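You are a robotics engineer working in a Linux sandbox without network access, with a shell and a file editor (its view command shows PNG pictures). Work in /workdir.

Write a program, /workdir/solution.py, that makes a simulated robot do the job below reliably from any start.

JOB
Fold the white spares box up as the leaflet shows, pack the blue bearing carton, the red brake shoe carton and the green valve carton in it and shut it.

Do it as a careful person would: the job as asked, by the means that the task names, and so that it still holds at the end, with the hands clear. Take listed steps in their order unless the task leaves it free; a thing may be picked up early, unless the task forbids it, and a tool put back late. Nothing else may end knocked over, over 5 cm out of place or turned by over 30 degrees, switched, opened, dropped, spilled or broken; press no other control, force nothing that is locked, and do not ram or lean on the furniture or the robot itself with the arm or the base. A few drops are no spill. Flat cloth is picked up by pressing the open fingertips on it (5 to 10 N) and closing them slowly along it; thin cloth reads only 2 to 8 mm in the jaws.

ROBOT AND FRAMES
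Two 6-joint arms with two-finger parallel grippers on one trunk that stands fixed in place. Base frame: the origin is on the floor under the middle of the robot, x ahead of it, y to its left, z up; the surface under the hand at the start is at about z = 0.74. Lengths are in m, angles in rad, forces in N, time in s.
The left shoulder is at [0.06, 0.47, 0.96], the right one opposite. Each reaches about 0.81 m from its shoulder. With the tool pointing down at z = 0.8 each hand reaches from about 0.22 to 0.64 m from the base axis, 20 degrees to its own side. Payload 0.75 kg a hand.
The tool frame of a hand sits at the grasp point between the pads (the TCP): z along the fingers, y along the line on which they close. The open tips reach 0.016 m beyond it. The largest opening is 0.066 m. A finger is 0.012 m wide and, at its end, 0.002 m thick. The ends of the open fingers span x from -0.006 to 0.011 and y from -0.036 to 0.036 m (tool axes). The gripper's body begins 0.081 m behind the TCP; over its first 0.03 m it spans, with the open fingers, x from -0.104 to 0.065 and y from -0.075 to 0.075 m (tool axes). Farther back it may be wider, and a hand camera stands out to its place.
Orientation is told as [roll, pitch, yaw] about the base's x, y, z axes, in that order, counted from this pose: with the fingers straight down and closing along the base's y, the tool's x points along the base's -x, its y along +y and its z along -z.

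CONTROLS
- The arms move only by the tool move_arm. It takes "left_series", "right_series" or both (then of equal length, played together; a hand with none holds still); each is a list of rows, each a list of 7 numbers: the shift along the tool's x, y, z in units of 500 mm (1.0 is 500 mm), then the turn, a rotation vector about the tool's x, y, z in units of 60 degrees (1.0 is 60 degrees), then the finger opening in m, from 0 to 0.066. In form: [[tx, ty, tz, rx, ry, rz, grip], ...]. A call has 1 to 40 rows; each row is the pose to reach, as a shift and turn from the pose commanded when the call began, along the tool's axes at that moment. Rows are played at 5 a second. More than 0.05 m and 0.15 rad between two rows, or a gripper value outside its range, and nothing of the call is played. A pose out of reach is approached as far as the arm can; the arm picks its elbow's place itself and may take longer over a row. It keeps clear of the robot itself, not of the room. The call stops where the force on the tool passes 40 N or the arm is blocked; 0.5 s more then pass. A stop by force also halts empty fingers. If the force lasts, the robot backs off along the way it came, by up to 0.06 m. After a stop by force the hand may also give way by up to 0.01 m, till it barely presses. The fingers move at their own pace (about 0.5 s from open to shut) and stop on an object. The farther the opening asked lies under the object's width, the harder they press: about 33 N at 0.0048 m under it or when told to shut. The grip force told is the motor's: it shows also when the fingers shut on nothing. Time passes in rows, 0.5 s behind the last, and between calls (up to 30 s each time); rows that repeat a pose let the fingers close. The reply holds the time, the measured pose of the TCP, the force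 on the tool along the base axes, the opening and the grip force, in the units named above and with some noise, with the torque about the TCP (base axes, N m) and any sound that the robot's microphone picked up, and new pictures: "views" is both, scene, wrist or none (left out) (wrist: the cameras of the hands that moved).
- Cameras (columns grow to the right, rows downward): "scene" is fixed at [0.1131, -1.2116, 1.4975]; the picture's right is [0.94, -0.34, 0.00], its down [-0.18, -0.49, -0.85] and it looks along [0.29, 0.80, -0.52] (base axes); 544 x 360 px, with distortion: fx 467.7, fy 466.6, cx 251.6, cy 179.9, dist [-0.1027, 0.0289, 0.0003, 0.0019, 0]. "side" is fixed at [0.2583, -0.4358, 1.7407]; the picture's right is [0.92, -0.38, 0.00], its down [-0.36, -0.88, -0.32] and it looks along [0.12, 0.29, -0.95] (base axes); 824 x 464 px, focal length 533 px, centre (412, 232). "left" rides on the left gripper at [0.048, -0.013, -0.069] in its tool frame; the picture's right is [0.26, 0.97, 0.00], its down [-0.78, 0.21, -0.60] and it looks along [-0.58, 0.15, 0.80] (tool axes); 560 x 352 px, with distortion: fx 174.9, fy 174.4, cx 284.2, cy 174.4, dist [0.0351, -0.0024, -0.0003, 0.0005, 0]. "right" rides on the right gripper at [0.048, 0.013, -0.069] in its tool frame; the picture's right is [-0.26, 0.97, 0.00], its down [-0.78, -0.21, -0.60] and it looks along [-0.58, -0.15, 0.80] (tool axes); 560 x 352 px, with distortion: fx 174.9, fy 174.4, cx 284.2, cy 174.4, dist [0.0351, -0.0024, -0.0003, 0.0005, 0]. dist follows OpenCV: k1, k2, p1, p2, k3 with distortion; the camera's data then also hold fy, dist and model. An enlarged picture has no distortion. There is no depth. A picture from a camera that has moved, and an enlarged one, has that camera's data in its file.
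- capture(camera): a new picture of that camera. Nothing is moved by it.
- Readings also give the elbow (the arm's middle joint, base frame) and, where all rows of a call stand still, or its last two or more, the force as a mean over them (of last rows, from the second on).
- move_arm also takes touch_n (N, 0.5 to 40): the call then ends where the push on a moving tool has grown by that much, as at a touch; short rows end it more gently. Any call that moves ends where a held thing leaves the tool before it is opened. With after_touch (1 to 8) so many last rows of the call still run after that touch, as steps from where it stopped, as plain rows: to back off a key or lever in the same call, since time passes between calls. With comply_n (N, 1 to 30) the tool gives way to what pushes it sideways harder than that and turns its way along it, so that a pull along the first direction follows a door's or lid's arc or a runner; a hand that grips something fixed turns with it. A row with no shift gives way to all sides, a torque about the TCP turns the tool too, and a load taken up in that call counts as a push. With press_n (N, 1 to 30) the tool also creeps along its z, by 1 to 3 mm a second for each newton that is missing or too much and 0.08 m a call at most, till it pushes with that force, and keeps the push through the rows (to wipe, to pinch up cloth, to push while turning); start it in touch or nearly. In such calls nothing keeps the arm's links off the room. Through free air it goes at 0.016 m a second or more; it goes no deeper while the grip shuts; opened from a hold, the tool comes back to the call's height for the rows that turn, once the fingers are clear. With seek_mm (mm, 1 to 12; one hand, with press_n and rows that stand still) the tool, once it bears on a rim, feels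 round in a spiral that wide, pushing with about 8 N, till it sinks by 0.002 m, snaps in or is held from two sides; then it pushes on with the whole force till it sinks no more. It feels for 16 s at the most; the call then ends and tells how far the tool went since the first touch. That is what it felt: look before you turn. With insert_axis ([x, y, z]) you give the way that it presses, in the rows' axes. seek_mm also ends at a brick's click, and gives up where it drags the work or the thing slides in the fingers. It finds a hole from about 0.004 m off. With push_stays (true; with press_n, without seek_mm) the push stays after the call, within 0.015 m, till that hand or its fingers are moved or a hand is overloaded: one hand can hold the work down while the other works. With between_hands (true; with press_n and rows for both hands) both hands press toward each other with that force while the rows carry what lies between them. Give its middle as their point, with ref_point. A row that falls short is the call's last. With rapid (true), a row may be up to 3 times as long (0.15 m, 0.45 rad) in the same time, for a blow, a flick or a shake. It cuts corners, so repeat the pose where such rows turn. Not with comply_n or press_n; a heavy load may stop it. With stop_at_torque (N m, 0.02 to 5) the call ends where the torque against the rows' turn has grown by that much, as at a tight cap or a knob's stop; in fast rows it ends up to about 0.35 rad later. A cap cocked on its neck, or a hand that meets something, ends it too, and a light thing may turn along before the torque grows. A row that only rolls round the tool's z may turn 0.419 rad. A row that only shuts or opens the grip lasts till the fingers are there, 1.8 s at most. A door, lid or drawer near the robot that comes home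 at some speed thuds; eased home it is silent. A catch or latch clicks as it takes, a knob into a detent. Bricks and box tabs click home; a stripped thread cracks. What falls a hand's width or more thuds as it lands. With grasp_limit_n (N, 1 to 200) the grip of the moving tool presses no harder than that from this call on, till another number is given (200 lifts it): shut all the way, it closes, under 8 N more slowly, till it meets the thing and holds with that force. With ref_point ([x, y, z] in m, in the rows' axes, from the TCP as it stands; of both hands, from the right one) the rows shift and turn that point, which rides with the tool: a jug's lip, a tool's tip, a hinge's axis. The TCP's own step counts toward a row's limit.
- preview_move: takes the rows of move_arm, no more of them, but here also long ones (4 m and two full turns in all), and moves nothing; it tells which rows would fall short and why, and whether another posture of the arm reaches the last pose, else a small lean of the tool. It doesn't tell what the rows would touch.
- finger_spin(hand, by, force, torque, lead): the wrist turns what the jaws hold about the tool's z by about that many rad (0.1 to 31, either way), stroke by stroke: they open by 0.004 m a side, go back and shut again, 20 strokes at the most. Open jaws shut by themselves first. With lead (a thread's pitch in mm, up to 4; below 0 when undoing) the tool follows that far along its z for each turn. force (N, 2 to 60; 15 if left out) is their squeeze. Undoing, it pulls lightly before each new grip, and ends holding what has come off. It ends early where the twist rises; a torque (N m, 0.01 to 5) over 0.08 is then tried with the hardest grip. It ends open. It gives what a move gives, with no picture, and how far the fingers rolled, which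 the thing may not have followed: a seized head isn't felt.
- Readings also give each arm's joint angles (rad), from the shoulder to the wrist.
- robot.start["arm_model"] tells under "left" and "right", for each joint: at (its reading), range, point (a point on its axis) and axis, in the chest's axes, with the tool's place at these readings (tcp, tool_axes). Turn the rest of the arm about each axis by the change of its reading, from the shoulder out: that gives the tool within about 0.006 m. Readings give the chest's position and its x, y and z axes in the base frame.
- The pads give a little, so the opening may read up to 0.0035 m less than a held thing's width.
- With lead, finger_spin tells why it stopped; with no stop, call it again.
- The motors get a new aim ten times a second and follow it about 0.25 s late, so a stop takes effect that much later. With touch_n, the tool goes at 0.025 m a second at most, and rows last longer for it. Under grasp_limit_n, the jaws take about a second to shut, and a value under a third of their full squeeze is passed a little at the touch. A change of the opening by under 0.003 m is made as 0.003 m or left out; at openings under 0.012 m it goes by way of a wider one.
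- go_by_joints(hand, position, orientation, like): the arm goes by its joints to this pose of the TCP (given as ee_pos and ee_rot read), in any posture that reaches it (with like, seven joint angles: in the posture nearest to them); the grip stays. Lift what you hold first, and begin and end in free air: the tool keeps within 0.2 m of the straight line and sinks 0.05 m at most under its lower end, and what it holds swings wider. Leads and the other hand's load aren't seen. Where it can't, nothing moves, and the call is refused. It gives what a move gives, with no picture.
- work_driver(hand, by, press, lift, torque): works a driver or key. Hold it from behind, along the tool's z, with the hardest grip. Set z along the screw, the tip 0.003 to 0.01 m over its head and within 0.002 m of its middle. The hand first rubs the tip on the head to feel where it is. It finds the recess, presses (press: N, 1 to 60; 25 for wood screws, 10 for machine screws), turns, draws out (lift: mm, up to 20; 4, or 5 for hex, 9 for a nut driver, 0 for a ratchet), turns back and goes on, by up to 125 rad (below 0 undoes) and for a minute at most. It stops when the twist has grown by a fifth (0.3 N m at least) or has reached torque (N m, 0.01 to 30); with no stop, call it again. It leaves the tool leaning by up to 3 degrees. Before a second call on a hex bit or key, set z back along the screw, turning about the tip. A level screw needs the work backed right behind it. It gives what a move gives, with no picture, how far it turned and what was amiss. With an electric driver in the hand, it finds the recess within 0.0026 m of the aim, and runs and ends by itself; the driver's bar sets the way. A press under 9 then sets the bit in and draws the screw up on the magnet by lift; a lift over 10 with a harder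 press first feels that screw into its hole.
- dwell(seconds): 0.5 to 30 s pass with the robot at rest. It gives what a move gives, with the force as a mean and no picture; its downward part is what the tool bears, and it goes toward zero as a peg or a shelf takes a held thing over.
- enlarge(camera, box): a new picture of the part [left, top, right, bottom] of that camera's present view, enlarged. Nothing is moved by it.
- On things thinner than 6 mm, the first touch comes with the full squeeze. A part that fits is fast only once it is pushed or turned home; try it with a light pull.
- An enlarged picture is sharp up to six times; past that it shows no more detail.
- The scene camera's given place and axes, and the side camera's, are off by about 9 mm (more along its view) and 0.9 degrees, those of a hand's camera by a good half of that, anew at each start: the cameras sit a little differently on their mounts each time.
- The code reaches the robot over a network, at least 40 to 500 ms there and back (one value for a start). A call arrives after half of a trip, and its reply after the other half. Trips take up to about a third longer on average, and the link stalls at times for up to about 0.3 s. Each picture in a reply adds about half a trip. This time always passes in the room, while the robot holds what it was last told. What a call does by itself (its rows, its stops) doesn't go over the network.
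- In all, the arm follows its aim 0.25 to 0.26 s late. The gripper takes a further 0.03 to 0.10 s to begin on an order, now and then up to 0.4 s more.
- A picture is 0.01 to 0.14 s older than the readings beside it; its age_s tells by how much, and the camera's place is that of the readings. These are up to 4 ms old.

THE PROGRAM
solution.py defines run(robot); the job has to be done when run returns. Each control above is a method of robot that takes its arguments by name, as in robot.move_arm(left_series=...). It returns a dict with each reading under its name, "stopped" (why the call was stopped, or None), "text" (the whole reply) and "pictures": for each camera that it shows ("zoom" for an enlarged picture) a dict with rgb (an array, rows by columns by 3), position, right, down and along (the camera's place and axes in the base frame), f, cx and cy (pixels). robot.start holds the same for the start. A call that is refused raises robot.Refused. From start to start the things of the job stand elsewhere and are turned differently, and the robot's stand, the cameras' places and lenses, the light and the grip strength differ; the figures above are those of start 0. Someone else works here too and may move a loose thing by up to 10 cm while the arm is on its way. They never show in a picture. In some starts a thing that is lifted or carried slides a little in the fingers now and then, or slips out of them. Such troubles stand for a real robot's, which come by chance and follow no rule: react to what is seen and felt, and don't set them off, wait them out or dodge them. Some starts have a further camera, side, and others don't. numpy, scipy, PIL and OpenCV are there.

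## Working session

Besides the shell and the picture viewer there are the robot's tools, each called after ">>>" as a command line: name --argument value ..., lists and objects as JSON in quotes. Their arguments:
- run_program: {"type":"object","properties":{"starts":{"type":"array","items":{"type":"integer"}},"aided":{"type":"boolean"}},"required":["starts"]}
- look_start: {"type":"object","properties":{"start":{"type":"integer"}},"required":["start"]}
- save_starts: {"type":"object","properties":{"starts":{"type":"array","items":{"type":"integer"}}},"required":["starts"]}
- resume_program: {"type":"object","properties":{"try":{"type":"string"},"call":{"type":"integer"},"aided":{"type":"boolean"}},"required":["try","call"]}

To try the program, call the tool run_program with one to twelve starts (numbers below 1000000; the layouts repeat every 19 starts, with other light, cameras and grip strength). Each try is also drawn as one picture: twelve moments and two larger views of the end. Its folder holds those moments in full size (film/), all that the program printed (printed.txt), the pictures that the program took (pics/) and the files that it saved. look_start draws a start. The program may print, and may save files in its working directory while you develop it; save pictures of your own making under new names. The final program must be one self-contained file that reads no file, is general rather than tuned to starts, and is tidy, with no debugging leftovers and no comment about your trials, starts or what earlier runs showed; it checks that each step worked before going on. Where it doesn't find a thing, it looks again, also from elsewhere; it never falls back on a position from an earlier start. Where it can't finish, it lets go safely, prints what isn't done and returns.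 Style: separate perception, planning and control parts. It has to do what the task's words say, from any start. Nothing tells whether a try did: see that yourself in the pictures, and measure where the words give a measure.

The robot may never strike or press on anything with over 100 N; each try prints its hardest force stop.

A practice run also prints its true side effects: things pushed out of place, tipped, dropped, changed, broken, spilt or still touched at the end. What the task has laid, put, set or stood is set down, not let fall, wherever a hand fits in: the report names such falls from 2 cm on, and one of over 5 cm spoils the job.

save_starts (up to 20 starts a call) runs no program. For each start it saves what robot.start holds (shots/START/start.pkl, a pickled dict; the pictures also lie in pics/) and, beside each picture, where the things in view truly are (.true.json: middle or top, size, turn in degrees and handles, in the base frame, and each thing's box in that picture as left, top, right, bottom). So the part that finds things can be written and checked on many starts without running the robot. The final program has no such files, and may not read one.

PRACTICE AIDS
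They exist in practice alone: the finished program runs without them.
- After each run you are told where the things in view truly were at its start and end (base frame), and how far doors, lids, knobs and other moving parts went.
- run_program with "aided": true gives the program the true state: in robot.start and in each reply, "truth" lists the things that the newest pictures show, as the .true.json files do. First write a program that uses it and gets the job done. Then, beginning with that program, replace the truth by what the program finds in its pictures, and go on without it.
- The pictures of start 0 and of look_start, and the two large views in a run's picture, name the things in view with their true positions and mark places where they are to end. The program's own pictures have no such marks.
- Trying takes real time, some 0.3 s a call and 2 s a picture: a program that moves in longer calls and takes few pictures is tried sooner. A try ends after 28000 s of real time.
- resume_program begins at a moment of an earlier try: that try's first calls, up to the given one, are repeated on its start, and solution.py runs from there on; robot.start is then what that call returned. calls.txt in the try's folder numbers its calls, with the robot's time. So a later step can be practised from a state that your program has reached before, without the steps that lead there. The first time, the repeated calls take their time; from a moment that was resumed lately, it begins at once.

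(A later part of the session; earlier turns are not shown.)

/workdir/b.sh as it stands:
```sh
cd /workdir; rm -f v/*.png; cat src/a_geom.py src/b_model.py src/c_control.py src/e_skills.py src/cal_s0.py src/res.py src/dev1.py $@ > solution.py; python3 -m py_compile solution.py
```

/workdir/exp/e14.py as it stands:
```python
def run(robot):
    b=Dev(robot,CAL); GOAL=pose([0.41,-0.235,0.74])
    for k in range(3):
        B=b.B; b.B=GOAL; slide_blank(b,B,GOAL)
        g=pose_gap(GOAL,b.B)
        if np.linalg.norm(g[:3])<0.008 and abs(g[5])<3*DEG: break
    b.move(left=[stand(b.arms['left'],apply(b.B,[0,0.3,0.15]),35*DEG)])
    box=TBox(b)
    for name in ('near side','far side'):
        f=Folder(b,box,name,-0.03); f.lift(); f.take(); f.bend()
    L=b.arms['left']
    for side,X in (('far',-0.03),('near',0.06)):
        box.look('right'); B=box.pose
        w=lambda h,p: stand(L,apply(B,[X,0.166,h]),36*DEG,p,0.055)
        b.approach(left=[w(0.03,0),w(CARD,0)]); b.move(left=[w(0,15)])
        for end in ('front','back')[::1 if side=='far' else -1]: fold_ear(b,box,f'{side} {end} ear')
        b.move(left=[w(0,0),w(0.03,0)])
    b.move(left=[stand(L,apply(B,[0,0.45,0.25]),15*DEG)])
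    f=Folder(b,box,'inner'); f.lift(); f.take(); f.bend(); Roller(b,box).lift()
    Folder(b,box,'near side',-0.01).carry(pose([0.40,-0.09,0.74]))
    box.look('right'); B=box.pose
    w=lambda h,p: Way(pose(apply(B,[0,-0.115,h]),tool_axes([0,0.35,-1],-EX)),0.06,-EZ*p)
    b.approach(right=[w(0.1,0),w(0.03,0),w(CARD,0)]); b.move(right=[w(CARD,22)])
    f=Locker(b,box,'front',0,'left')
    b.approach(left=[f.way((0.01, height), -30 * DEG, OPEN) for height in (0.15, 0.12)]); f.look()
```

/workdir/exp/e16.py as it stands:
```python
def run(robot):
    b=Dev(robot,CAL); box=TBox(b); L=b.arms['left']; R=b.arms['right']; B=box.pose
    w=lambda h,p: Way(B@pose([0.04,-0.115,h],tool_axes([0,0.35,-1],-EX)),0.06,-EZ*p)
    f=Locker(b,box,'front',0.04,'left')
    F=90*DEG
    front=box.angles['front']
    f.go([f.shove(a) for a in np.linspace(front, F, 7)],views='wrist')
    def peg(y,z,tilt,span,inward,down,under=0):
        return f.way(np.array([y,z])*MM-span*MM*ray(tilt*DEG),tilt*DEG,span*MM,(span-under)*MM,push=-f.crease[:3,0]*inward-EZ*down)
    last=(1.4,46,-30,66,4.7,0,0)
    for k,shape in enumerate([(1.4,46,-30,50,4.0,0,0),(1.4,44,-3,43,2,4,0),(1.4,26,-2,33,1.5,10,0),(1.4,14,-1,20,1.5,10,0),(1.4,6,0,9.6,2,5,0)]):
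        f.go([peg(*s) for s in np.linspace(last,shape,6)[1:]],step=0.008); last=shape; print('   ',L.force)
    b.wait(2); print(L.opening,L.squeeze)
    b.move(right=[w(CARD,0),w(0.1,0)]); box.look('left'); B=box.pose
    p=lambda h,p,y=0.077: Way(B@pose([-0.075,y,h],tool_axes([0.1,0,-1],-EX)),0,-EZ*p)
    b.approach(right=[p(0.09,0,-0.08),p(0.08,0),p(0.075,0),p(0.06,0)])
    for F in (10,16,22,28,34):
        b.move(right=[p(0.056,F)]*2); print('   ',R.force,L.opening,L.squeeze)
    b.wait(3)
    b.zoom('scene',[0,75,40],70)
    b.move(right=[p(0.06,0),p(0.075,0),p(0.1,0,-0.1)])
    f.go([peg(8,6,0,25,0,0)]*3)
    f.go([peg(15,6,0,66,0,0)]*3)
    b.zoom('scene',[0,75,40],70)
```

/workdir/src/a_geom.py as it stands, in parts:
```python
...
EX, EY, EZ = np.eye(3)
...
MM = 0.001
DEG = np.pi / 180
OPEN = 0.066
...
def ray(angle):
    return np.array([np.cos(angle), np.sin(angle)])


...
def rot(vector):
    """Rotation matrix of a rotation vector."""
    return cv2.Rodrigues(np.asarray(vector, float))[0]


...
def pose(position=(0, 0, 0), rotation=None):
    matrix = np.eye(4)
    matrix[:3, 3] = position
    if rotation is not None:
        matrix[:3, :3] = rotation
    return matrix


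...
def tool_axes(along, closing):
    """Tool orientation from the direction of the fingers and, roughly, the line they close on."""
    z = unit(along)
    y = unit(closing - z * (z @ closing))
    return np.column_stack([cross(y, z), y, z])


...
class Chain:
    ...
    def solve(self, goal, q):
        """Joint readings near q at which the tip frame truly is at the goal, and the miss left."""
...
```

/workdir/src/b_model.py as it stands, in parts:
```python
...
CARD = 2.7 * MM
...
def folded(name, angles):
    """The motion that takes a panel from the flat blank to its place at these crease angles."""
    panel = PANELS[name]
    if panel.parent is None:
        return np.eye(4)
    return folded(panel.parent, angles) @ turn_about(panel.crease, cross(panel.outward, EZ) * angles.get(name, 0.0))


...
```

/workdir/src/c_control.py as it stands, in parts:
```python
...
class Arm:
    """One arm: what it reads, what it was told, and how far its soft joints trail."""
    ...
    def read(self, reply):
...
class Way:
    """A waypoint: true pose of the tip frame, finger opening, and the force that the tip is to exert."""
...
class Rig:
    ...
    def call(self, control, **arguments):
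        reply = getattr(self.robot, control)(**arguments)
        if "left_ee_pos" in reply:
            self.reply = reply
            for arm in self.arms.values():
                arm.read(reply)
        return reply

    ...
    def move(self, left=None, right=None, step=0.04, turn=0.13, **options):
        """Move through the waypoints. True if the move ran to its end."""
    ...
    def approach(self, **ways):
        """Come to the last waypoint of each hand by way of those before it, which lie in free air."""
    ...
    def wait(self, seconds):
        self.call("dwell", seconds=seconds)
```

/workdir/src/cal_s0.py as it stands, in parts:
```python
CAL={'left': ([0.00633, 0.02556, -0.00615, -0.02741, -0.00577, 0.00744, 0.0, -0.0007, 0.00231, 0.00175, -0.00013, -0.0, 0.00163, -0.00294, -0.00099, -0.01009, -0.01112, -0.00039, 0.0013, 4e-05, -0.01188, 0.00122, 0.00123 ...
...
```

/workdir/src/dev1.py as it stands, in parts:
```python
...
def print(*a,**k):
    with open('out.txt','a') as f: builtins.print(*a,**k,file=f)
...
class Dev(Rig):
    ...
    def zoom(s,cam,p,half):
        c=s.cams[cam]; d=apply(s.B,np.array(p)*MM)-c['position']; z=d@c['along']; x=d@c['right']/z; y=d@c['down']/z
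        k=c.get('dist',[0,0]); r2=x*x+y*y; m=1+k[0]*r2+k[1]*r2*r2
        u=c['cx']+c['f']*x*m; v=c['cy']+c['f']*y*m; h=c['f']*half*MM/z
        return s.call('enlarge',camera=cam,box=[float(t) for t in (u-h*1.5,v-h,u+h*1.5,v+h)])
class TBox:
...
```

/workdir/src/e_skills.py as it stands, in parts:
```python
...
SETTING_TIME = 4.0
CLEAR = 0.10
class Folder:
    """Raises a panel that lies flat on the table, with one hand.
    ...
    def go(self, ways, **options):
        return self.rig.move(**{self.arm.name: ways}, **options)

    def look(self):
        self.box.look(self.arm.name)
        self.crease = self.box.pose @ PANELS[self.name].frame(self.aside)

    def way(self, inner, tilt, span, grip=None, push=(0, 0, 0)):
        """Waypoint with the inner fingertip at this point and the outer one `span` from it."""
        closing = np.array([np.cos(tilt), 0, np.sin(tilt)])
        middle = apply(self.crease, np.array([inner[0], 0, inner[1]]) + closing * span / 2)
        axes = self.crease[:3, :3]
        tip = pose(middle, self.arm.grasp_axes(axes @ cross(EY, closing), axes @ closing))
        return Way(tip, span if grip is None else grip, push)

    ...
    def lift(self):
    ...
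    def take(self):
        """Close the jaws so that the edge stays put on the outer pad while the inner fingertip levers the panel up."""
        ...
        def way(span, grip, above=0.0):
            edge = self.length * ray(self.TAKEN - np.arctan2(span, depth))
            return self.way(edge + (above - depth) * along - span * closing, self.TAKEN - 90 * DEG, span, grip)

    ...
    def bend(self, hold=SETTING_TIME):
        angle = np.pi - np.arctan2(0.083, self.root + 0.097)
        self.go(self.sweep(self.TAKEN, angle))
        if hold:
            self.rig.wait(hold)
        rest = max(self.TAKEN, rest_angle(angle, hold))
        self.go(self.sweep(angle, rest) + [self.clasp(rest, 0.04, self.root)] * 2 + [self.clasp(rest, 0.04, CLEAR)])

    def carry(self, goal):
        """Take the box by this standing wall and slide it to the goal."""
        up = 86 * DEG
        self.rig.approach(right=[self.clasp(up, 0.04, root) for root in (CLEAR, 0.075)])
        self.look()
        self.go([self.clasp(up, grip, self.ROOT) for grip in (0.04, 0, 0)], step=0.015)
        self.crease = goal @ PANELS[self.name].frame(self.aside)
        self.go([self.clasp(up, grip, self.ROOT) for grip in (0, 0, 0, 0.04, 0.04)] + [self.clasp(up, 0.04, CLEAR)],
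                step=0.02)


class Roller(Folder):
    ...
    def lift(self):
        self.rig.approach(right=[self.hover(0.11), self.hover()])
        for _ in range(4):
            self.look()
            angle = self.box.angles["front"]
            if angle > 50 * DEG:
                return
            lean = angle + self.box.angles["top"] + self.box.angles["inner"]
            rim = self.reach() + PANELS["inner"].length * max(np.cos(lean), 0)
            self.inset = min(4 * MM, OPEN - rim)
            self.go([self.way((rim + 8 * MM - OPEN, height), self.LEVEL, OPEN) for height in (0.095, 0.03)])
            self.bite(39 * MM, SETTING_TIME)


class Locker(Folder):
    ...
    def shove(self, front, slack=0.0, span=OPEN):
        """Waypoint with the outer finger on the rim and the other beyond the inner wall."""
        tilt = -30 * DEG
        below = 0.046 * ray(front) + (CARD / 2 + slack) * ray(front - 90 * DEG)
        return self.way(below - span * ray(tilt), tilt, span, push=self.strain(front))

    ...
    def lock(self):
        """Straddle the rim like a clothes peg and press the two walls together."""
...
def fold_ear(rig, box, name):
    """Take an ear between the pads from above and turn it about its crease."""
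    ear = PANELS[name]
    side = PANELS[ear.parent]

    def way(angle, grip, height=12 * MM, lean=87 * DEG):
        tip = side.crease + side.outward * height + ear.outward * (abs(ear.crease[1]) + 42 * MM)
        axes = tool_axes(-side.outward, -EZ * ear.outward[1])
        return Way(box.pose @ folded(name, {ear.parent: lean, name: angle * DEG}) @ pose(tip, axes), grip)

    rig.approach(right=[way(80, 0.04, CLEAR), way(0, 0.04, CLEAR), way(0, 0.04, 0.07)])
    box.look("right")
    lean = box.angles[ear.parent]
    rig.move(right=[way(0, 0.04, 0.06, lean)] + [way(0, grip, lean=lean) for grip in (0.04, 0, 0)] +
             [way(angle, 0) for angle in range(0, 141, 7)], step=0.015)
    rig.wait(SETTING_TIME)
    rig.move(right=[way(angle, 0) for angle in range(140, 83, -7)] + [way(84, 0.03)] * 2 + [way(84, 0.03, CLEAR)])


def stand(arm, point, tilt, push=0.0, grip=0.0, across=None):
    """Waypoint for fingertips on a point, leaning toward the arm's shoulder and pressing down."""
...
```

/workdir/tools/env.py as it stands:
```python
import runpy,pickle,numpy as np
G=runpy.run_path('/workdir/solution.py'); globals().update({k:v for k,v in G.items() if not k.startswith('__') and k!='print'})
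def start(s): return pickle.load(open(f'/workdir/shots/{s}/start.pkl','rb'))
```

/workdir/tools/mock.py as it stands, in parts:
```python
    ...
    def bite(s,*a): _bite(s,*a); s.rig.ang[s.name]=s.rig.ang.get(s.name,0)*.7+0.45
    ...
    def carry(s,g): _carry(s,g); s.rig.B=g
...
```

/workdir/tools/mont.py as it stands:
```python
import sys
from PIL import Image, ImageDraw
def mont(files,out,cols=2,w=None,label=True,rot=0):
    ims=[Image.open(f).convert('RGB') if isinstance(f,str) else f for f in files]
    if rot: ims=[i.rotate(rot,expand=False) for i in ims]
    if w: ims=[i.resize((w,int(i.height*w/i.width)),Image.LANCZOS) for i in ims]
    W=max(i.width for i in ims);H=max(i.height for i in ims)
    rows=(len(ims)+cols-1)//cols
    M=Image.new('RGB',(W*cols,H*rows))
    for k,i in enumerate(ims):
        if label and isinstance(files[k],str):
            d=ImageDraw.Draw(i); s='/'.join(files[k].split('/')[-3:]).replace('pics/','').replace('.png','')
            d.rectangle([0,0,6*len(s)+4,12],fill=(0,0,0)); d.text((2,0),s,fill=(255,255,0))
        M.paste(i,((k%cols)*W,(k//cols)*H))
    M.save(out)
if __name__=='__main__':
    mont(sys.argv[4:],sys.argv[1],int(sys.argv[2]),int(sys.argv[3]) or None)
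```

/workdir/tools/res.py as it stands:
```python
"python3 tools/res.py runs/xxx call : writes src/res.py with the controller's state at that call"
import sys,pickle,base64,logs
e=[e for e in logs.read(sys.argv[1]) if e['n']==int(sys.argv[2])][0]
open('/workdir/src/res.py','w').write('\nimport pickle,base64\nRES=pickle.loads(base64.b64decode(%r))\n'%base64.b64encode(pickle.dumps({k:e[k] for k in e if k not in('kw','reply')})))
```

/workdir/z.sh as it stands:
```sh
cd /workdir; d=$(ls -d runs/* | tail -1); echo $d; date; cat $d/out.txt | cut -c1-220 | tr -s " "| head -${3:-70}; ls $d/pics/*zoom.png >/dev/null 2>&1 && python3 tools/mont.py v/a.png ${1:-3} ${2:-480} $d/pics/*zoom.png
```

>>> resume_program --try "035_start0" --call 27 --aided true

```text
start 0: the program ran to its end; ended at 180 s after 30 calls; force stops 0; side effects: spares right side is still touched; picture: runs/043_start0/film.png
truly, at the start (base frame, m): white spares box middle [0.474, -0.168, 0.741], turned 163.0 degrees; blue bearing carton middle [0.361, 0.139, 0.749], turned 21.0 degrees; white spares box inside top [0.473, -0.17, 0.743], turned 163.0 degrees; red brake shoe carton middle [0.565, 0.133, 0.749], turned 143.0 degrees; green valve carton middle [0.342, 0.055, 0.749], turned 156.0 degrees; grey hip guide middle [0.385, 0.272, 0.781], turned -90.0 degrees; white spares box right back ear middle [0.32, -0.233, 0.741], turned to 0.0 degrees (shut 90.0, open 0.0); white spares box right side middle [0.352, -0.13, 0.741], turned to 0.0 degrees (shut 90.0, open 0.0); white spares box back wall middle [0.442, -0.272, 0.741], turned to -0.0 degrees (shut 90.0, open 0.0); white spares box right lid wing middle [0.298, -0.338, 0.741], turned to 0.0 degrees (shut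 90.0, open 0.0); white spares box right front ear middle [0.383, -0.028, 0.741], turned to -0.0 degrees (shut 90.0, open 0.0); white spares box lid middle [0.412, -0.37, 0.741], turned to 0.0 degrees (shut 90.0, open 0.0); green foam cell middle [0.36, 0.345, 0.768], turned -88.0 degrees; white spares box front wall middle [0.506, -0.065, 0.741], turned to -0.0 degrees (shut 90.0, open 0.0); grey hip guide middle [0.53, 0.272, 0.781], turned -90.0 degrees; yellow foam cell middle [0.443, 0.345, 0.762], turned -88.0 degrees
truly, at the end (base frame, m): white spares box middle [0.427, -0.227, 0.742], turned 177.0 degrees; blue bearing carton middle [0.361, 0.139, 0.749], turned 21.0 degrees; white spares box inside top [0.427, -0.229, 0.744], turned 177.0 degrees; red brake shoe carton middle [0.565, 0.133, 0.749], turned 143.0 degrees; green valve carton middle [0.342, 0.055, 0.749], turned 156.0 degrees; white spares box right side middle [0.334, -0.223, 0.768], turned to 109.0 degrees (shut 90.0, open 0.0); white spares box right back ear middle [0.325, -0.33, 0.769], turned to -9.0 degrees (shut 90.0, open 0.0); white spares box back wall middle [0.422, -0.335, 0.742], turned to -0.0 degrees (shut 90.0, open 0.0); white spares box right front ear middle [0.335, -0.116, 0.769], turned to -8.8 degrees (shut 90.0, open 0.0); white spares box front wall middle [0.432, -0.119, 0.742], turned to 0.4 degrees (shut 90.0, open 0.0); white spares box wall top middle [0.433, -0.089, 0.742], turned to -0.0 degrees (shut 90.0, open 0.0); white spares box right lid wing middle [0.3, -0.436, 0.743], turned to 0.2 degrees (shut 90.0, open 0.0); white spares box lid middle [0.418, -0.438, 0.742], turned to 0.0 degrees (shut 90.0, open 0.0); white spares box inner wall middle [0.435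, -0.06, 0.743], turned to 0.1 degrees (shut 90.0, open 0.0); white spares box left side middle [0.555, -0.233, 0.742], turned to 0.8 degrees (shut 90.0, open 0.0); white spares box left back ear middle [0.55, -0.34, 0.742], turned to 0.3 degrees (shut 90.0, open 0.0)
truly, parts that move: white spares box right back ear turns from 90 (shut) to 0 (open) degrees: 0 at the start, -20.9 to 0.2 on the way, -9 at the end; white spares box right side turns from 90 (shut) to 0 (open) degrees: 0 at the start, 0 to 145.1 on the way, 109 at the end; white spares box back wall turns from 90 (shut) to 0 (open) degrees: -0 at the start, -1.2 to -0 on the way, -0 at the end; white spares box right lid wing turns from 90 (shut) to 0 (open) degrees: 0 at the start, 0 to 0.2 on the way, 0.2 at the end; white spares box right front ear turns from 90 (shut) to 0 (open) degrees: -0 at the start, -20.6 to 0.1 on the way, -8.8 at the end; white spares box lid turns from 90 (shut) to 0 (open) degrees: 0 at the start, -0.5 to 0.2 on the way, 0 at the end; white spares box front wall turns from 90 (shut) to 0 (open) degrees: -0 at the start, -0 to 1.1 on the way, 0.4 at the end; white spares box wall top turns from 90 (shut) to 0 (open) degrees: -0.1 at the start, -0.1 to -0 on the way, -0 at the end
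```

```bash
cd /workdir && sh z.sh 2 560 130 | grep -E "side|held|STOP"
```

```text
 held 2 141.1
 side 80.1
 held 6 142.5
 side 84.6
 held 15 144.3
 side 86.1
 held 30 145.1
 side 86.6
 side 78.4
 side 86.6
 side 72.7
 side 86.6
 side 92.5
```

```bash
cd /workdir && python3 - <<'E'
s=open('src/e_skills.py').read()
s=s.replace("np.arctan2(0.083, self.root + 0.097)","np.arctan2(0.082, self.root + 0.097)")
s=s.replace("height=12 * MM, lean=87 * DEG","height=30 * MM, lean=87 * DEG").replace("+ 42 * MM)","+ 46 * MM)")
s=s.replace("range(0, 141, 7)","range(0, 155, 7)").replace("range(140, 83, -7)] + [way(84, 0.03)] * 2 + [way(84, 0.03, CLEAR)]","range(154, 89, -8)] + [way(90, 0), way(90, 0.03), way(90, 0.03), way(90, 0.03, CLEAR)]")
s=s.replace("self.bite(39 * MM, SETTING_TIME)","self.bite(43 * MM, SETTING_TIME)").replace("if angle > 50 * DEG","if angle > 44 * DEG").replace("up = 86 * DEG","up = 88 * DEG")
open('src/e_skills.py','w').write(s)
s=open('exp/e14.py').read().replace("f.take(); f.bend()\n    L","f.take(); f.bend(15)\n    L")
s=s[:s.index("    Folder(b,box,'near side',-0.01).carry")]+'''    Folder(b,box,'far side',-0.01).carry(pose([0.365,-0.09,0.74],rot(EZ*14*DEG)))
    box.look('right'); B=box.pose
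    w=lambda h,p: Way(B@pose([0.04,-0.115,h],tool_axes([0,0.35,-1],-EX)),0.06,-EZ*p)
    b.approach(right=[w(0.1,0),w(0.03,0),w(CARD,0)]); b.move(right=[w(CARD,22)])
    f=Locker(b,box,'front',0.04,'left')
    b.approach(left=[f.way((0.01, height), -30 * DEG, OPEN) for height in (0.15, 0.12)]); f.look()
    f.go([f.shove(box.angles['front'], 0.01)], step=0.015)
    lock(b)
'''
e=open('exp/e16.py').read().replace("def run(robot):\n    b=Dev(robot,CAL); ","def lock(b):\n    ")
open('exp/e16.py','w').write(e+"def run(robot): lock(Dev(robot,CAL))\n")
open('exp/e14.py','w').write(s)
E
sh b.sh exp/e16.py exp/e14.py && python3 tools/mock.py 0
```

```text
mock ok 289.49999999999994
```

>>> run_program --starts '[0]' --aided true

```text
start 0: the program ran to its end; ended at 439 s after 164 calls; force stops 0; side effects: none; picture: runs/044_start0/film.png
truly, at the start (base frame, m): white spares box middle [0.474, -0.168, 0.741], turned 163.0 degrees; blue bearing carton middle [0.361, 0.139, 0.749], turned 21.0 degrees; white spares box inside top [0.473, -0.17, 0.743], turned 163.0 degrees; red brake shoe carton middle [0.565, 0.133, 0.749], turned 143.0 degrees; green valve carton middle [0.342, 0.055, 0.749], turned 156.0 degrees; grey hip guide middle [0.385, 0.272, 0.781], turned -90.0 degrees; white spares box right back ear middle [0.32, -0.233, 0.741], turned to 0.0 degrees (shut 90.0, open 0.0); white spares box right side middle [0.352, -0.13, 0.741], turned to 0.0 degrees (shut 90.0, open 0.0); white spares box back wall middle [0.442, -0.272, 0.741], turned to -0.0 degrees (shut 90.0, open 0.0); white spares box right lid wing middle [0.298, -0.338, 0.741], turned to 0.0 degrees (shut 90.0, open 0.0); white spares box right front ear middle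 [0.383, -0.028, 0.741], turned to -0.0 degrees (shut 90.0, open 0.0); white spares box lid middle [0.412, -0.37, 0.741], turned to 0.0 degrees (shut 90.0, open 0.0); green foam cell middle [0.36, 0.345, 0.768], turned -88.0 degrees; white spares box front wall middle [0.506, -0.065, 0.741], turned to -0.0 degrees (shut 90.0, open 0.0); grey hip guide middle [0.53, 0.272, 0.781], turned -90.0 degrees; yellow foam cell middle [0.443, 0.345, 0.762], turned -88.0 degrees
truly, at the end (base frame, m): white spares box middle [0.362, -0.086, 0.741], turned -167.0 degrees; blue bearing carton middle [0.361, 0.139, 0.749], turned 21.0 degrees; white spares box inside top [0.363, -0.088, 0.743], turned -167.0 degrees; red brake shoe carton middle [0.565, 0.133, 0.749], turned 143.0 degrees; green valve carton middle [0.342, 0.055, 0.749], turned 156.0 degrees; white spares box left front ear middle [0.415, 0.007, 0.769], turned to 89.6 degrees (shut 90.0, open 0.0); white spares box inner wall middle [0.345, -0.013, 0.769], turned to 97.4 degrees (shut 90.0, open 0.0); white spares box front wall middle [0.343, -0.007, 0.768], turned to 89.5 degrees (shut 90.0, open 0.0); white spares box wall top middle [0.344, -0.01, 0.795], turned to 81.8 degrees (shut 90.0, open 0.0); white spares box left side middle [0.461, -0.063, 0.768], turned to 89.0 degrees (shut 90.0, open 0.0); white spares box right back ear middle [0.31, -0.18, 0.769], turned to 88.6 degrees (shut 90.0, open 0.0); white spares box right side middle [0.263, -0.11, 0.768], turned to 89.0 degrees (shut 90.0, open 0.0); white spares box back wall middle [0.387, -0.192, 0.742], turned to 0.1 degrees (shut 90.0, open 0.0); white spares box left back ear middle [0.451, -0.146, 0.769], turned to 88.8 degrees (shut 90.0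, open 0.0); white spares box right lid wing middle [0.297, -0.322, 0.742], turned to 0.2 degrees (shut 90.0, open 0.0); white spares box lid middle [0.411, -0.292, 0.742], turned to -0.1 degrees (shut 90.0, open 0.0)
truly, parts that move: white spares box right back ear turns from 90 (shut) to 0 (open) degrees: 0 at the start, -16.6 to 153.7 on the way, 88.6 at the end; white spares box right side turns from 90 (shut) to 0 (open) degrees: 0 at the start, 0 to 143.6 on the way, 89 at the end; white spares box back wall turns from 90 (shut) to 0 (open) degrees: -0 at the start, -1.2 to 0.9 on the way, 0.1 at the end; white spares box right lid wing turns from 90 (shut) to 0 (open) degrees: 0 at the start, 0 to 0.2 on the way, 0.2 at the end; white spares box right front ear turns from 90 (shut) to 0 (open) degrees: -0 at the start, -16.3 to 154.5 on the way, 89.6 at the end; white spares box lid turns from 90 (shut) to 0 (open) degrees: 0 at the start, -0.4 to 0.3 on the way, -0.1 at the end; white spares box front wall turns from 90 (shut) to 0 (open) degrees: -0 at the start, -2.9 to 90.6 on the way, 89.5 at the end; white spares box inner wall turns from 90 (shut) to 0 (open) degrees: -0 at the start, -0 to 134.7 on the way, 97.4 at the end
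```

```bash
cd /workdir && sh z.sh 2 640 230 | head -n -30| grep -E "runs|ns|fs|e [0-9]|front|inner|STOP" | sed 's/ [lr](.*) g/ g/;s/box [-0-9.]* [-0-9.]* [-0-9.]*//'; tail -30 $(ls -d runs/*|tail -1)/out.txt
```

```text
runs/044_start0
17 t35 g45.1/0  ns 10
22 t47 g53.5/9  ns 63
23 t51 g65.8/0  ns 29
26 t56 g2.0/33  tilt 1 ns 76
28 t61 g2.8/33  nbe -5 ns 140 nfe -5 fs 1
29 t77 nbe -17 ns 144 nfe -16
30 t81 g39.8/0  nbe -5 ns 86 nfe -4
36 t94 g46.8/0  fs 12
41 t106 g47.9/10  fs 58
42 t110 g66.1/0  fs 26
45 t115 g2.0/33  fs 78
47 t120 g3.1/33  fbe -4 ffe -4 fs 140
48 t135 fbe -19 ffe -18 fs 144
49 t140 g39.8/0  fbe -7 ffe -7 fs 86
57 t161 g1.7/33  back -1 front -3 inner 2 top 1 ffe 154
59 t172 g29.7/0  back 0 front -1 inner 1 top 0 ffe 90
63 t186 g1.7/34  fbe 154
65 t196 g29.7/0 front -0 fbe 90
74 t217 g1.7/33 nbe 153 front -1
76 t227 g29.7/0  nbe 90
80 t241 g1.7/33  nfe 154
82 t252 g29.7/0 nfe 90
89 t266 g59.4/6  front -0
90 t269 g52.9/9  inner 40 top 10
91 t273 g65.5/0  inner 15 top 1
95 t282 g47.6/10  inner 61 top 6
96 t287 g66.1/0  inner 29 top 0
99 t292 g3.4/9  front 3 inner 59 top 10
101 t294 g2.0/33  front 2 inner 64 top 12
102 t298 g1.7/33  inner 133 top 11
103 t303  inner 135 top 10
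104 t307 g39.8/0  inner 78 top 1
110 t316 g57.7/8  front 0 inner 87
111 t319 g55.2/9  front 45 inner 88 top 5
113 t328 g66.1/0  front 23 inner 78 top 2
118 t338 g48.7/10  nbe 89 front 72
120 t347 g66.1/0  front 39
125 t356 g41.7/0  front 89
127 t366 g65.8/0  front 50
132 t375 g1.7/33  fs 87
142 t396 g66.1/0  tilt 1 front 90
143 t398 g50.1/1  ffe 91 fs 86
    [ 11.1 -10.1  -5.3]
144 t400 l(40 61 42) e(-0 -0 -4) g44.2/0 front 87 inner 110 top 5 ffe 90
    [-10.5  16.1   3.1]
145 t402 l(37 66 21) e(-3 -1 -7) g33.3/1 front 90 inner 131 top 13
    [ 0.5 -0.3  8.4]
146 t405 l(36 72 8) e(-5 -1 -8) g20.2/2 box 0.364 -0.090 14.3 inner 124 top 42 fs 87 STOP row 5 (left hand): the held thing left the tool; the commanded pose is now the 
    [-3.4  4.2 -0.1]
147 t408 l(36 76 6) e(-4 -0 -2) g9.8/11 box 0.364 -0.088 14.1 inner 122 top 56
    [ 4.5 -6.2  9.7]
148 t410 box 0.364 -0.087 13.8 top 57
0.0098 7.2
149 t412 r(40 -120 10) e(1 -1 -90) g59.9/0 box 0.364 -0.085 14.0 inner 119 top 56 STOP row 3 (left hand): the held thing left the tool; the commanded pose is now the 
150 t412 box 0.364 -0.087 13.6 inner 122 top 57
151 t414 r(-11 -104 40) e(63 -178 -35) g0.0/23 box 0.363 -0.085 13.6 ns 88 inner 120 top 54 STOP row 2 (left hand): the held thing left the tool; the commanded pose is now the 
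152 t416 r(-74 75 76) e(-1 -0 1) g0.0/23 box 0.363 -0.086 13.7 top 57 fbe 89
153 t418 r(-73 73 59) e(2 -2 -1) g0.0/23 box 0.363 -0.086 13.6
154 t420 r(-73 73 56) e(1 -2 -0) g0.0/23 box 0.363 -0.086 13.6 tilt 1 top 59
    [-2.4 -3.8 19. ] 0.0098 2.4
155 t421 r(-74 73 56) e(1 -2 0) g0.0/23 box 0.363 -0.086 13.4 tilt 1 STOP row 1 (left hand): the held thing left the tool; the commanded pose is now the 
    [2.2 2.4 3.4] 0.0095 2.8
156 t423 r(-74 73 56) e(1 -2 -0) g0.0/23 box 0.363 -0.086 13.3 tilt 1 inner 117 top 63
    [ 0.3 -2.5 23.4] 0.0095 1.5
157 t425 r(-74 73 54) e(-0 -2 -2) g0.0/23 box 0.363 -0.086 13.2 tilt 1 inner 107 top 73 fs 88
    [ 0.2 -2.5 27.3] 0.0095 1.9
158 t426 r(-74 72 53) e(-0 -3 -3) g0.0/23 inner 100 top 80 heard: click, click
    [ 1.   1.3 32.4] 0.0092 0.9
159 t430 box 0.363 -0.086 13.1 tilt 2 ns 89 inner 98 top 82
161 t435 r(-74 -99 101) e(-1 2 1) g0.0/23 box 0.362 -0.086 13.4 tilt 1 inner 97 top 84
162 t436 l(41 73 10) e(1 -1 3) g25.5/0 box 0.362 -0.086 13.4 front 90 top 82
163 t438 l(42 60 9) e(1 -0 2) g65.5/0
```

```bash
cd /workdir && python3 tools/res.py runs/044_start0 164 && cat > exp/e18.py <<'E'
def run(robot):
    b=Dev(robot,CAL); box=TBox(b); L=b.arms['left']; R=b.arms['right']
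    b.move(left=[Way(pose(EZ*0.1)@L.wanted,OPEN),stand(L,np.array([0.33,0.2,1.0]),10*DEG)])
    Folder(b,box,'far side',-0.01).carry(pose([0.41,-0.075,0.74]))
    box.look('right')
    for name,a in (('near wing',0.0),('far wing',0.0),('flap',-0.02)):
        f=Folder(b,box,name,a); f.lift(); f.take(); f.bend(8)
    box.look('right'); B=box.pose
    def way(al,grip,out=0):
        d=np.array([0,np.sin(30*DEG),-np.cos(30*DEG)])
        T=pose(np.array([-0.0972,-0.195,0.010])-d*out,tool_axes(d,-EX))
        return Way(B@folded('lid',{'back':al*0.45*DEG,'lid':al*0.55*DEG})@T,grip)
    b.approach(right=[way(0,0.03,0.1),way(0,0.03,0.06),way(0,0.03)])
    b.move(right=[way(0,0)]*3); b.zoom('scene',[-50,-200,60],140)
    for a in (0,35,70): b.move(right=[way(x,0) for x in range(a,a+36,5)],views='wrist')
    b.wait(4); b.zoom('scene',[0,-100,80],160)
    b.move(right=[way(x,0) for x in range(105,54,-5)]+[way(55,0.03)]*3+[way(55,0.03,0.08)],views='scene')
E
sh b.sh exp/e18.py && python3 tools/mock.py runs/044_start0 164
```

```text
56 t114 r(-95 -194 9) e(3 1 -1) g0.0/10
58 t116 r(-96 -176 57) e(1 1 -1) g0.0/10
59 t119 r(-97 -139 88) e(1 1 -0) g0.0/10

  File "/workdir/solution.py", line 694, in run
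    for a in (0,35,70): b.move(right=[way(x,0) for x in range(a,a+36,5)],views='wrist')
  File "/workdir/solution.py", line 355, in move
    plans = {hand: self.plan(hand, ways, step, turn) for hand, ways in zip(HANDS, (left, right)) if ways}
  File "/workdir/solution.py", line 348, in plan
    raise Trouble(f"the {hand} hand cannot reach {way.tip[:3, 3].round(3)}")
<run_path>.Trouble: the right hand cannot reach [ 0.313 -0.169  0.836]
```

```bash
cd /workdir && cat > /tmp/t.py <<'E'
import sys; sys.path.insert(0,'/workdir/tools')
from env import *
st=start(0); R=Arm('right',st)
for x0,y0,yaw in((0.41,-0.075,0),(0.41,-0.11,0),(0.38,-0.1,14),(0.41,-0.1,-15),(0.41,-0.16,0)):
  B=pose([x0,y0,0.74],rot(EZ*yaw*DEG))
  for X in(-0.0972,0.0972):
    q=R.q; d=np.array([0,np.sin(30*DEG),-np.cos(30*DEG)]); T=pose([X,-0.195,0.01],tool_axes(d,-EX))
    for al in range(0,140,3):
        q2,m=R.chain.solve(B@folded('lid',{'back':al*0.45*DEG,'lid':al*0.55*DEG})@T,q)
        if m>0.001: break
        q=q2
    print(x0,y0,yaw,X,al-3,q.round(2))
E
python3 /tmp/t.py
```

```text
0.41 -0.075 0 -0.0972 99 [ 1.1   1.07  0.99 -0.54  2.17 -0.51]
0.41 -0.075 0 0.0972 69 [ 0.72  1.14  0.56 -0.52  1.89 -0.9 ]
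0.41 -0.11 0 -0.0972 105 [ 1.08  1.05  1.12 -0.58  2.17 -0.49]
0.41 -0.11 0 0.0972 78 [ 0.72  1.17  0.57 -0.65  1.96 -0.93]
0.38 -0.1 14 -0.0972 117 [ 1.19  1.1   1.21 -0.79  2.17 -0.56]
0.38 -0.1 14 0.0972 81 [ 0.82  1.17  0.58 -0.75  1.88 -1.04]
0.41 -0.1 -15 -0.0972 93 [ 1.04  1.01  1.04 -0.29  2.16 -0.29]
0.41 -0.1 -15 0.0972 81 [ 0.7   1.2   0.52 -0.55  2.14 -0.73]
0.41 -0.16 0 -0.0972 114 [ 1.05  1.05  1.27 -0.64  2.17 -0.46]
0.41 -0.16 0 0.0972 90 [ 0.71  1.18  0.65 -0.81  2.   -0.94]
```

```bash
cd /workdir && sed -i 's/30\*DEG/36*DEG/g; s/-0.195/-0.187/; s/for a in (0,35,70): b.move(right=\[way(x,0) for x in range(a,a+36,5)\]/for a in (0,50): b.move(right=[way(x,0) for x in range(a,a+51,5)]/; s/range(105,54/range(100,54/' exp/e18.py && sh b.sh exp/e18.py && python3 tools/mock.py runs/044_start0 164
```

```text
mock ok 123.89999999999999
```

>>> resume_program --try "044_start0" --call 164 --aided true

```text
start 0: the program ran to its end; ended at 658 s after 81 calls; force stops 0; side effects: none; picture: runs/045_start0/film.png
truly, at the start (base frame, m): white spares box middle [0.474, -0.168, 0.741], turned 163.0 degrees; blue bearing carton middle [0.361, 0.139, 0.749], turned 21.0 degrees; white spares box inside top [0.473, -0.17, 0.743], turned 163.0 degrees; red brake shoe carton middle [0.565, 0.133, 0.749], turned 143.0 degrees; green valve carton middle [0.342, 0.055, 0.749], turned 156.0 degrees; grey hip guide middle [0.385, 0.272, 0.781], turned -90.0 degrees; white spares box right back ear middle [0.32, -0.233, 0.741], turned to 0.0 degrees (shut 90.0, open 0.0); white spares box right side middle [0.352, -0.13, 0.741], turned to 0.0 degrees (shut 90.0, open 0.0); white spares box back wall middle [0.442, -0.272, 0.741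], turned to -0.0 degrees (shut 90.0, open 0.0); white spares box right lid wing middle [0.298, -0.338, 0.741], turned to 0.0 degrees (shut 90.0, open 0.0); white spares box right front ear middle [0.383, -0.028, 0.741], turned to -0.0 degrees (shut 90.0, open 0.0); white spares box lid middle [0.412, -0.37, 0.741], turned to 0.0 degrees (shut 90.0, open 0.0); green foam cell middle [0.36, 0.345, 0.768], turned -88.0 degrees; white spares box front wall middle [0.506, -0.065, 0.741], turned to -0.0 degrees (shut 90.0, open 0.0); grey hip guide middle [0.53, 0.272, 0.781], turned -90.0 degrees; yellow foam cell middle [0.443, 0.345, 0.762], turned -88.0 degrees
truly, at the end (base frame, m): white spares box middle [0.415, -0.064, 0.742], turned 178.0 degrees; blue bearing carton middle [0.361, 0.139, 0.749], turned 21.0 degrees; white spares box inside top [0.415, -0.066, 0.743], turned 178.0 degrees; red brake shoe carton middle [0.565, 0.133, 0.749], turned 143.0 degrees; green valve carton middle [0.342, 0.061, 0.749], turned 162.0 degrees; white spares box right lid wing middle [0.31, -0.254, 0.799], turned to 86.9 degrees (shut 90.0, open 0.0); white spares box right back ear middle [0.34, -0.141, 0.768], turned to 88.4 degrees (shut 90.0, open 0.0); white spares box lid middle [0.408, -0.265, 0.78], turned to 30.9 degrees (shut 90.0, open 0.0); white spares box right side middle [0.314, -0.061, 0.768], turned to 90.4 degrees (shut 90.0, open 0.0); white spares box lid flap middle [0.406, -0.322, 0.839], turned to 83.8 degrees (shut 90.0, open 0.0); white spares box back wall middle [0.411, -0.173, 0.742], turned to -0.8 degrees (shut 90.0, open 0.0); white spares box left back ear middle [0.485, -0.146, 0.769], turned to 88.6 degrees (shut 90.0, open 0.0); white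 spares box left lid wing middle [0.507, -0.261, 0.799], turned to 83.3 degrees (shut 90.0, open 0.0); white spares box right front ear middle [0.346, 0.017, 0.768], turned to 89.6 degrees (shut 90.0, open 0.0); white spares box wall top middle [0.418, 0.014, 0.795], turned to 81.3 degrees (shut 90.0, open 0.0); white spares box inner wall middle [0.418, 0.01, 0.769], turned to 97.8 degrees (shut 90.0, open 0.0)
truly, parts that move: white spares box right back ear turns from 90 (shut) to 0 (open) degrees: 0 at the start, -16.6 to 153.7 on the way, 88.4 at the end; white spares box right side turns from 90 (shut) to 0 (open) degrees: 0 at the start, 0 to 143.6 on the way, 90.4 at the end; white spares box back wall turns from 90 (shut) to 0 (open) degrees: -0 at the start, -1.2 to 15 on the way, -0.8 at the end; white spares box right lid wing turns from 90 (shut) to 0 (open) degrees: 0 at the start, 0 to 146.3 on the way, 86.9 at the end; white spares box right front ear turns from 90 (shut) to 0 (open) degrees: -0 at the start, -16.3 to 154.5 on the way, 89.6 at the end; white spares box lid turns from 90 (shut) to 0 (open) degrees: 0 at the start, -0.4 to 72.8 on the way, 30.9 at the end; white spares box front wall turns from 90 (shut) to 0 (open) degrees: -0 at the start, -2.9 to 90.6 on the way, 89.5 at the end; white spares box inner wall turns from 90 (shut) to 0 (open) degrees: -0 at the start, -0 to 134.7 on the way, 97.8 at the end
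```

```bash
cd /workdir && sh z.sh 2 560 130
```

```text
runs/045_start0
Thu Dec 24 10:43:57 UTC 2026
165 t442 l(34 288 262) e(-1 2 1) g0.0/26 box 0.362 -0.086 13.4 nbe 89 ns 89 nfe 90 front 90 inner 97 top 82 fbe 89 ffe 90 fs 89
166 t444 r(101 -11 99) e(-4 -1 -3) g40.0/0
167 t445 r(107 -10 103) e(2 0 1) g40.0/0
168 t447 r(105 -9 76) e(0 1 -1) g40.0/0
170 t450 r(102 -8 15) e(2 2 -1) g1.7/33 box 0.364 -0.086 13.1
171 t454 r(108 -5 122) e(2 6 21) g39.8/0 box 0.409 -0.073 -0.5
173 t457 r(-118 -224 101) e(2 2 1) g60.8/0
174 t460 r(-119 -225 52) e(1 1 2) g60.8/0
176 t464 r(-121 -226 -0) e(-1 -0 -2) g61.0/1
177 t466 r(-115 -227 0) e(-1 -0 -1) g49.8/10 box 0.408 -0.073 -0.8
178 t468 r(-104 -227 14) e(1 -0 -5) g34.7/0 box 0.408 -0.073 -0.6
179 t472 r(-123 -228 51) e(1 2 1) g60.5/0 box 0.412 -0.069 -0.2
181 t476 r(-120 -225 -0) e(-0 1 -2) g60.8/0
182 t478 r(-114 -225 0) e(-0 1 -2) g50.7/9 box 0.411 -0.070 -0.3
183 t480 r(-103 -225 15) e(2 1 -5) g36.4/0 box 0.411 -0.069 -0.3 nw 4
184 t485 r(-121 -227 51) e(2 2 1) g59.9/0 box 0.415 -0.066 -0.2
186 t489 r(-122 -227 -0) e(-3 -1 -2) g59.9/0
187 t490 r(-116 -227 1) e(-1 -1 -1) g46.5/4 box 0.414 -0.066 -0.2
188 t493 r(-110 -227 17) e(-2 1 -1) g43.7/10 box 0.420 -0.064 -0.3 nw 52
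189 t497 r(-127 -229 51) e(0 1 1) g59.9/0 box 0.424 -0.062 -0.3 nw 23
191 t500 r(-120 -221 6) e(3 5 1) g38.9/0
192 t502 r(-103 -221 33) e(2 4 4) g2.0/33 box 0.425 -0.063 -0.0 tilt 1 nw 77
193 t503 r(-103 -221 33) e(2 4 4) g2.0/33 box 0.425 -0.063 0.0 tilt 1
194 t507 r(-70 -221 18) e(2 4 2) g1.7/33 box 0.421 -0.063 -0.0 nw 146 fw 1
196 t520 r(-99 -220 102) e(1 3 1) g39.8/0 box 0.419 -0.063 0.5 nw 87
197 t522 r(119 -222 97) e(-1 5 -3) g60.8/0 box 0.419 -0.063 0.6
198 t524 r(120 -225 48) e(-0 2 -2) g60.8/0
200 t528 r(117 -225 -2) e(-2 1 -3) g60.2/0
201 t530 r(114 -225 -1) e(-1 1 -3) g54.0/10 box 0.419 -0.063 0.8
202 t532 r(106 -223 15) e(-5 1 -6) g40.6/0 box 0.418 -0.064 -0.0 fw 12
203 t537 r(126 -221 50) e(1 2 -0) g59.9/0 box 0.417 -0.064 -0.3
205 t541 r(117 -223 -2) e(-3 3 -3) g59.6/0
206 t542 r(116 -223 -1) e(-2 2 -3) g49.6/5 box 0.416 -0.065 -0.8 fw 14
207 t546 r(114 -221 15) e(-4 0 -4) g40.0/10 box 0.412 -0.065 -2.0 fw 61
208 t550 r(133 -219 50) e(0 2 0) g59.9/0 box 0.411 -0.065 -2.2 fw 29
210 t552 r(119 -224 4) e(-1 2 -1) g38.9/0
211 t555 r(110 -225 22) e(-2 1 -3) g7.6/6 box 0.403 -0.063 -2.7 tilt 1 fw 61
212 t556 r(109 -225 22) e(-2 1 -2) g7.6/6
213 t562 r(106 -225 24) e(-2 2 -1) g3.6/11 box 0.406 -0.063 -2.7 tilt 1 fw 70
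214 t566 r(82 -222 16) e(1 0 1) g3.4/10 box 0.414 -0.066 -4.1 fw 139
215 t575 box 0.414 -0.066 -3.9 fw 141
216 t579 r(100 -224 102) e(-1 -0 1) g39.5/0 box 0.411 -0.068 -2.0 fw 84
217 t582 r(-22 -304 101) e(-1 3 1) g60.5/0
218 t585 r(-22 -306 51) e(-1 1 1) g60.5/0
220 t589 r(-23 -309 -1) e(-3 1 -2) g60.5/0
221 t590 r(-23 -305 -0) e(-3 1 -2) g51.8/10 box 0.412 -0.068 -2.2
222 t593 r(-22 -294 15) e(-1 3 -5) g38.1/0 box 0.412 -0.068 -2.0 flap 17
223 t597 r(-24 -311 50) e(-0 1 -0) g61.0/0 box 0.414 -0.065 -2.0
225 t601 r(-22 -307 -0) e(-2 3 -2) g60.8/0
226 t603 r(-23 -302 -0) e(-2 0 -2) g50.1/10 box 0.414 -0.068 -1.9
227 t606 r(-22 -294 17) e(-2 0 -3) g42.8/8 flap 73
228 t610 r(-27 -311 50) e(-0 1 -0) g60.5/0 box 0.416 -0.063 -1.0 flap 35
230 t612 r(-21 -305 5) e(-1 3 -0) g38.6/0
231 t614 r(-17 -288 22) e(2 1 1) g2.0/33 box 0.417 -0.064 -1.4 lid 3 flap 75
232 t615 r(-18 -288 23) e(3 2 2) g2.0/33 box 0.417 -0.064 -1.1
233 t619 r(-19 -277 15) e(2 1 2) g1.7/33 box 0.419 -0.057 -1.5 flap 141
234 t628 box 0.419 -0.056 -1.7
235 t632 r(-16 -290 102) e(1 3 1) g39.8/0 box 0.412 -0.063 -1.0 lid 0 flap 84
237 t637 r(-97 -220 61) e(1 1 2) g29.7/0 box 0.412 -0.063 -0.5
238 t639 r(-95 -184 13) e(3 2 3) g29.7/0
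239 t641 r(-96 -184 12) e(3 2 2) g1.7/33 box 0.413 -0.063 -0.5 nw 89
241 t645 r(-97 -157 69) e(2 1 2) g1.7/33 box 0.416 -0.064 -1.9 tilt 3 back 11 lid 35
242 t648 r(-96 -109 104) e(7 2 15) g1.7/33 box 0.419 -0.055 -1.7 tilt 11 ns 90 back 14 lid 73
243 t653 box 0.419 -0.053 -1.6 tilt 11
244 t653 box 0.419 -0.052 -1.5 tilt 11
245 t658 r(-96 -127 147) e(2 -0 -0) g29.7/0 box 0.415 -0.064 -2.0 back -1 nw 87 lid 31
```

View /workdir/v/a.png

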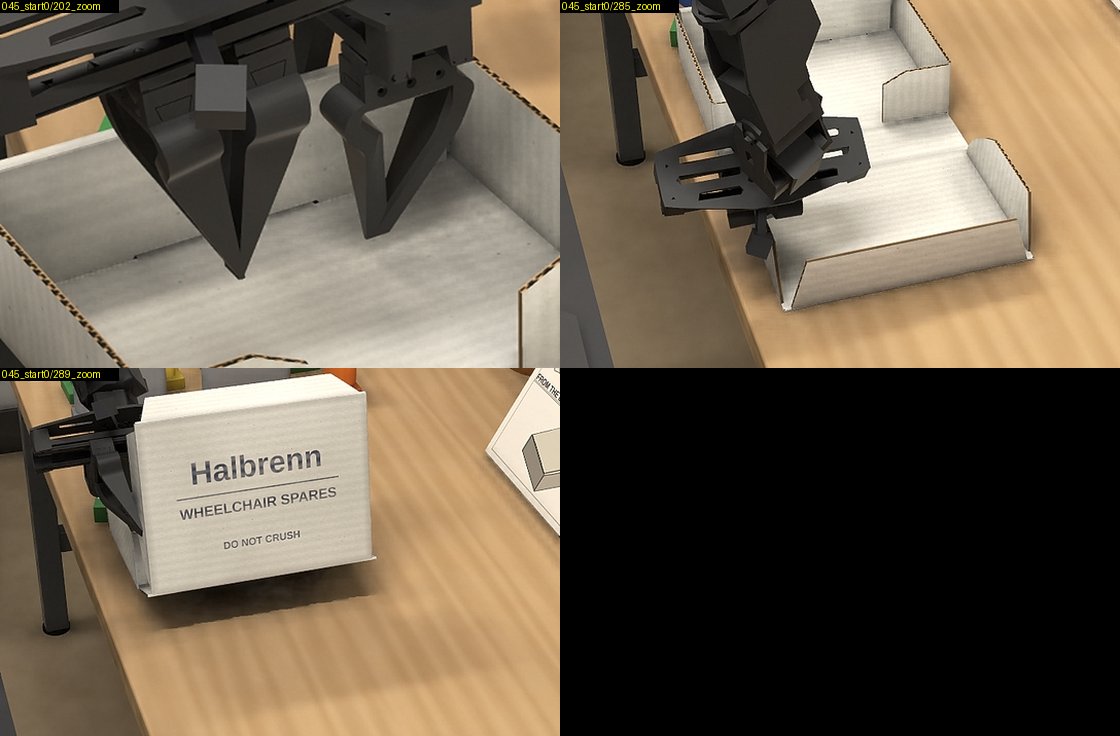

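```bash
cd /workdir && python3 tools/res.py runs/045_start0 236 && cat > exp/e19.py <<'E'
def run(robot):
    b=Dev(robot,CAL); box=TBox(b); L=b.arms['left']; R=b.arms['right']
    Folder(b,box,'far side',-0.01).carry(pose([0.385,-0.085,0.74],rot(EZ*10*DEG)))
    box.look('right')
    f=Folder(b,box,'front',0.03,'left'); peg=lambda z,g:f.way((-0.0034,z),0,0,g)
    b.approach(left=[peg(0.12,0.04),peg(0.07,0.04),peg(0.02,0.04)]); f.go([peg(0.02,0)]*4)
    box.look('right'); B=box.pose
    def way(al,grip,out=0):
        d=np.array([0,np.sin(36*DEG),-np.cos(36*DEG)])
        return Way(B@folded('lid',{'back':al*DEG})@pose(np.array([-0.0972,-0.187,0.012])-d*out,tool_axes(d,-EX)),grip)
    b.approach(right=[way(0,0.03,0.12),way(0,0.03,0.06),way(0,0.03)])
    b.move(right=[way(0,0)]*3+[way(x,0) for x in range(0,76,5)],views='wrist'); b.wait(4)
    b.move(right=[way(x,0) for x in range(75,44,-5)]+[way(45,0.03)]*3+[way(45,0.03,0.08)],views='scene')
    r=Folder(b,box,'back',0.0)
    b.approach(right=[r.way((0.2,0.22),-30*DEG,0),r.way((0.2,0.12),-65*DEG,0),r.way((0.18,0.1),-65*DEG,0)])
    r.go([r.way((0.06,0.1),-65*DEG,0),r.way((0.00135,0.1),-50*DEG,0)],step=0.012,views='scene')
    def lid(lam,push=0):
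        lam*=DEG; t=-50*DEG+lam/18
        P=0.0534*ray(90*DEG)+0.045*ray(90*DEG+lam)+CARD/2*ray(lam)
        return r.way(P,t,(CARD/2-P[0])/np.cos(t),push=-r.crease[:3,:3]@[np.cos(lam),0,np.sin(lam)]*push)
    r.go([lid(a,3) for a in (0,5,10)]); b.zoom('scene',[0,0,100],150)
    f.go([f.way((0.00135-s,z),0,s) for s,z in((0.02,0.02),(0.025,0.02),(0.025,0.048))]+[f.way(np.array([0.00135,0.048])-0.025*ray(t*DEG),t*DEG,0.025) for t in range(0,-51,-10)],step=0.01,views='scene')
    r.go([lid(a,3) for a in range(10,41,5)],views='scene'); b.zoom('scene',[0,0,100],150)
    r.go([lid(a,3) for a in range(40,56,5)])
    f.go([f.way((0.02,0.06),-50*DEG,0),f.way((0.02,0.09),-50*DEG,0)])
    r.go([lid(a,3) for a in range(56,69,4)],views='scene'); b.zoom('scene',[0,0,60],110); b.call('capture',camera='left')
E
sh b.sh exp/e19.py && python3 tools/mock.py runs/045_start0 236
```

```text
  File "/workdir/solution.py", line 682, in run
    Folder(b,box,'far side',-0.01).carry(pose([0.385,-0.085,0.74],rot(EZ*10*DEG)))
  File "/workdir/tools/mock.py", line 14, in carry
    def carry(s,g): _carry(s,g); s.rig.B=g
  File "/workdir/solution.py", line 500, in carry
    self.rig.approach(right=[self.clasp(up, 0.04, root) for root in (CLEAR, 0.075)])
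  File "/workdir/solution.py", line 374, in approach
    if self.move(**{hand: path[:-1] for hand, path in ways.items()}):
  File "/workdir/solution.py", line 355, in move
    plans = {hand: self.plan(hand, ways, step, turn) for hand, ways in zip(HANDS, (left, right)) if ways}
  File "/workdir/solution.py", line 348, in plan
    raise Trouble(f"the {hand} hand cannot reach {way.tip[:3, 3].round(3)}")
<run_path>.Trouble: the right hand cannot reach [ 0.517 -0.075  0.841]
```

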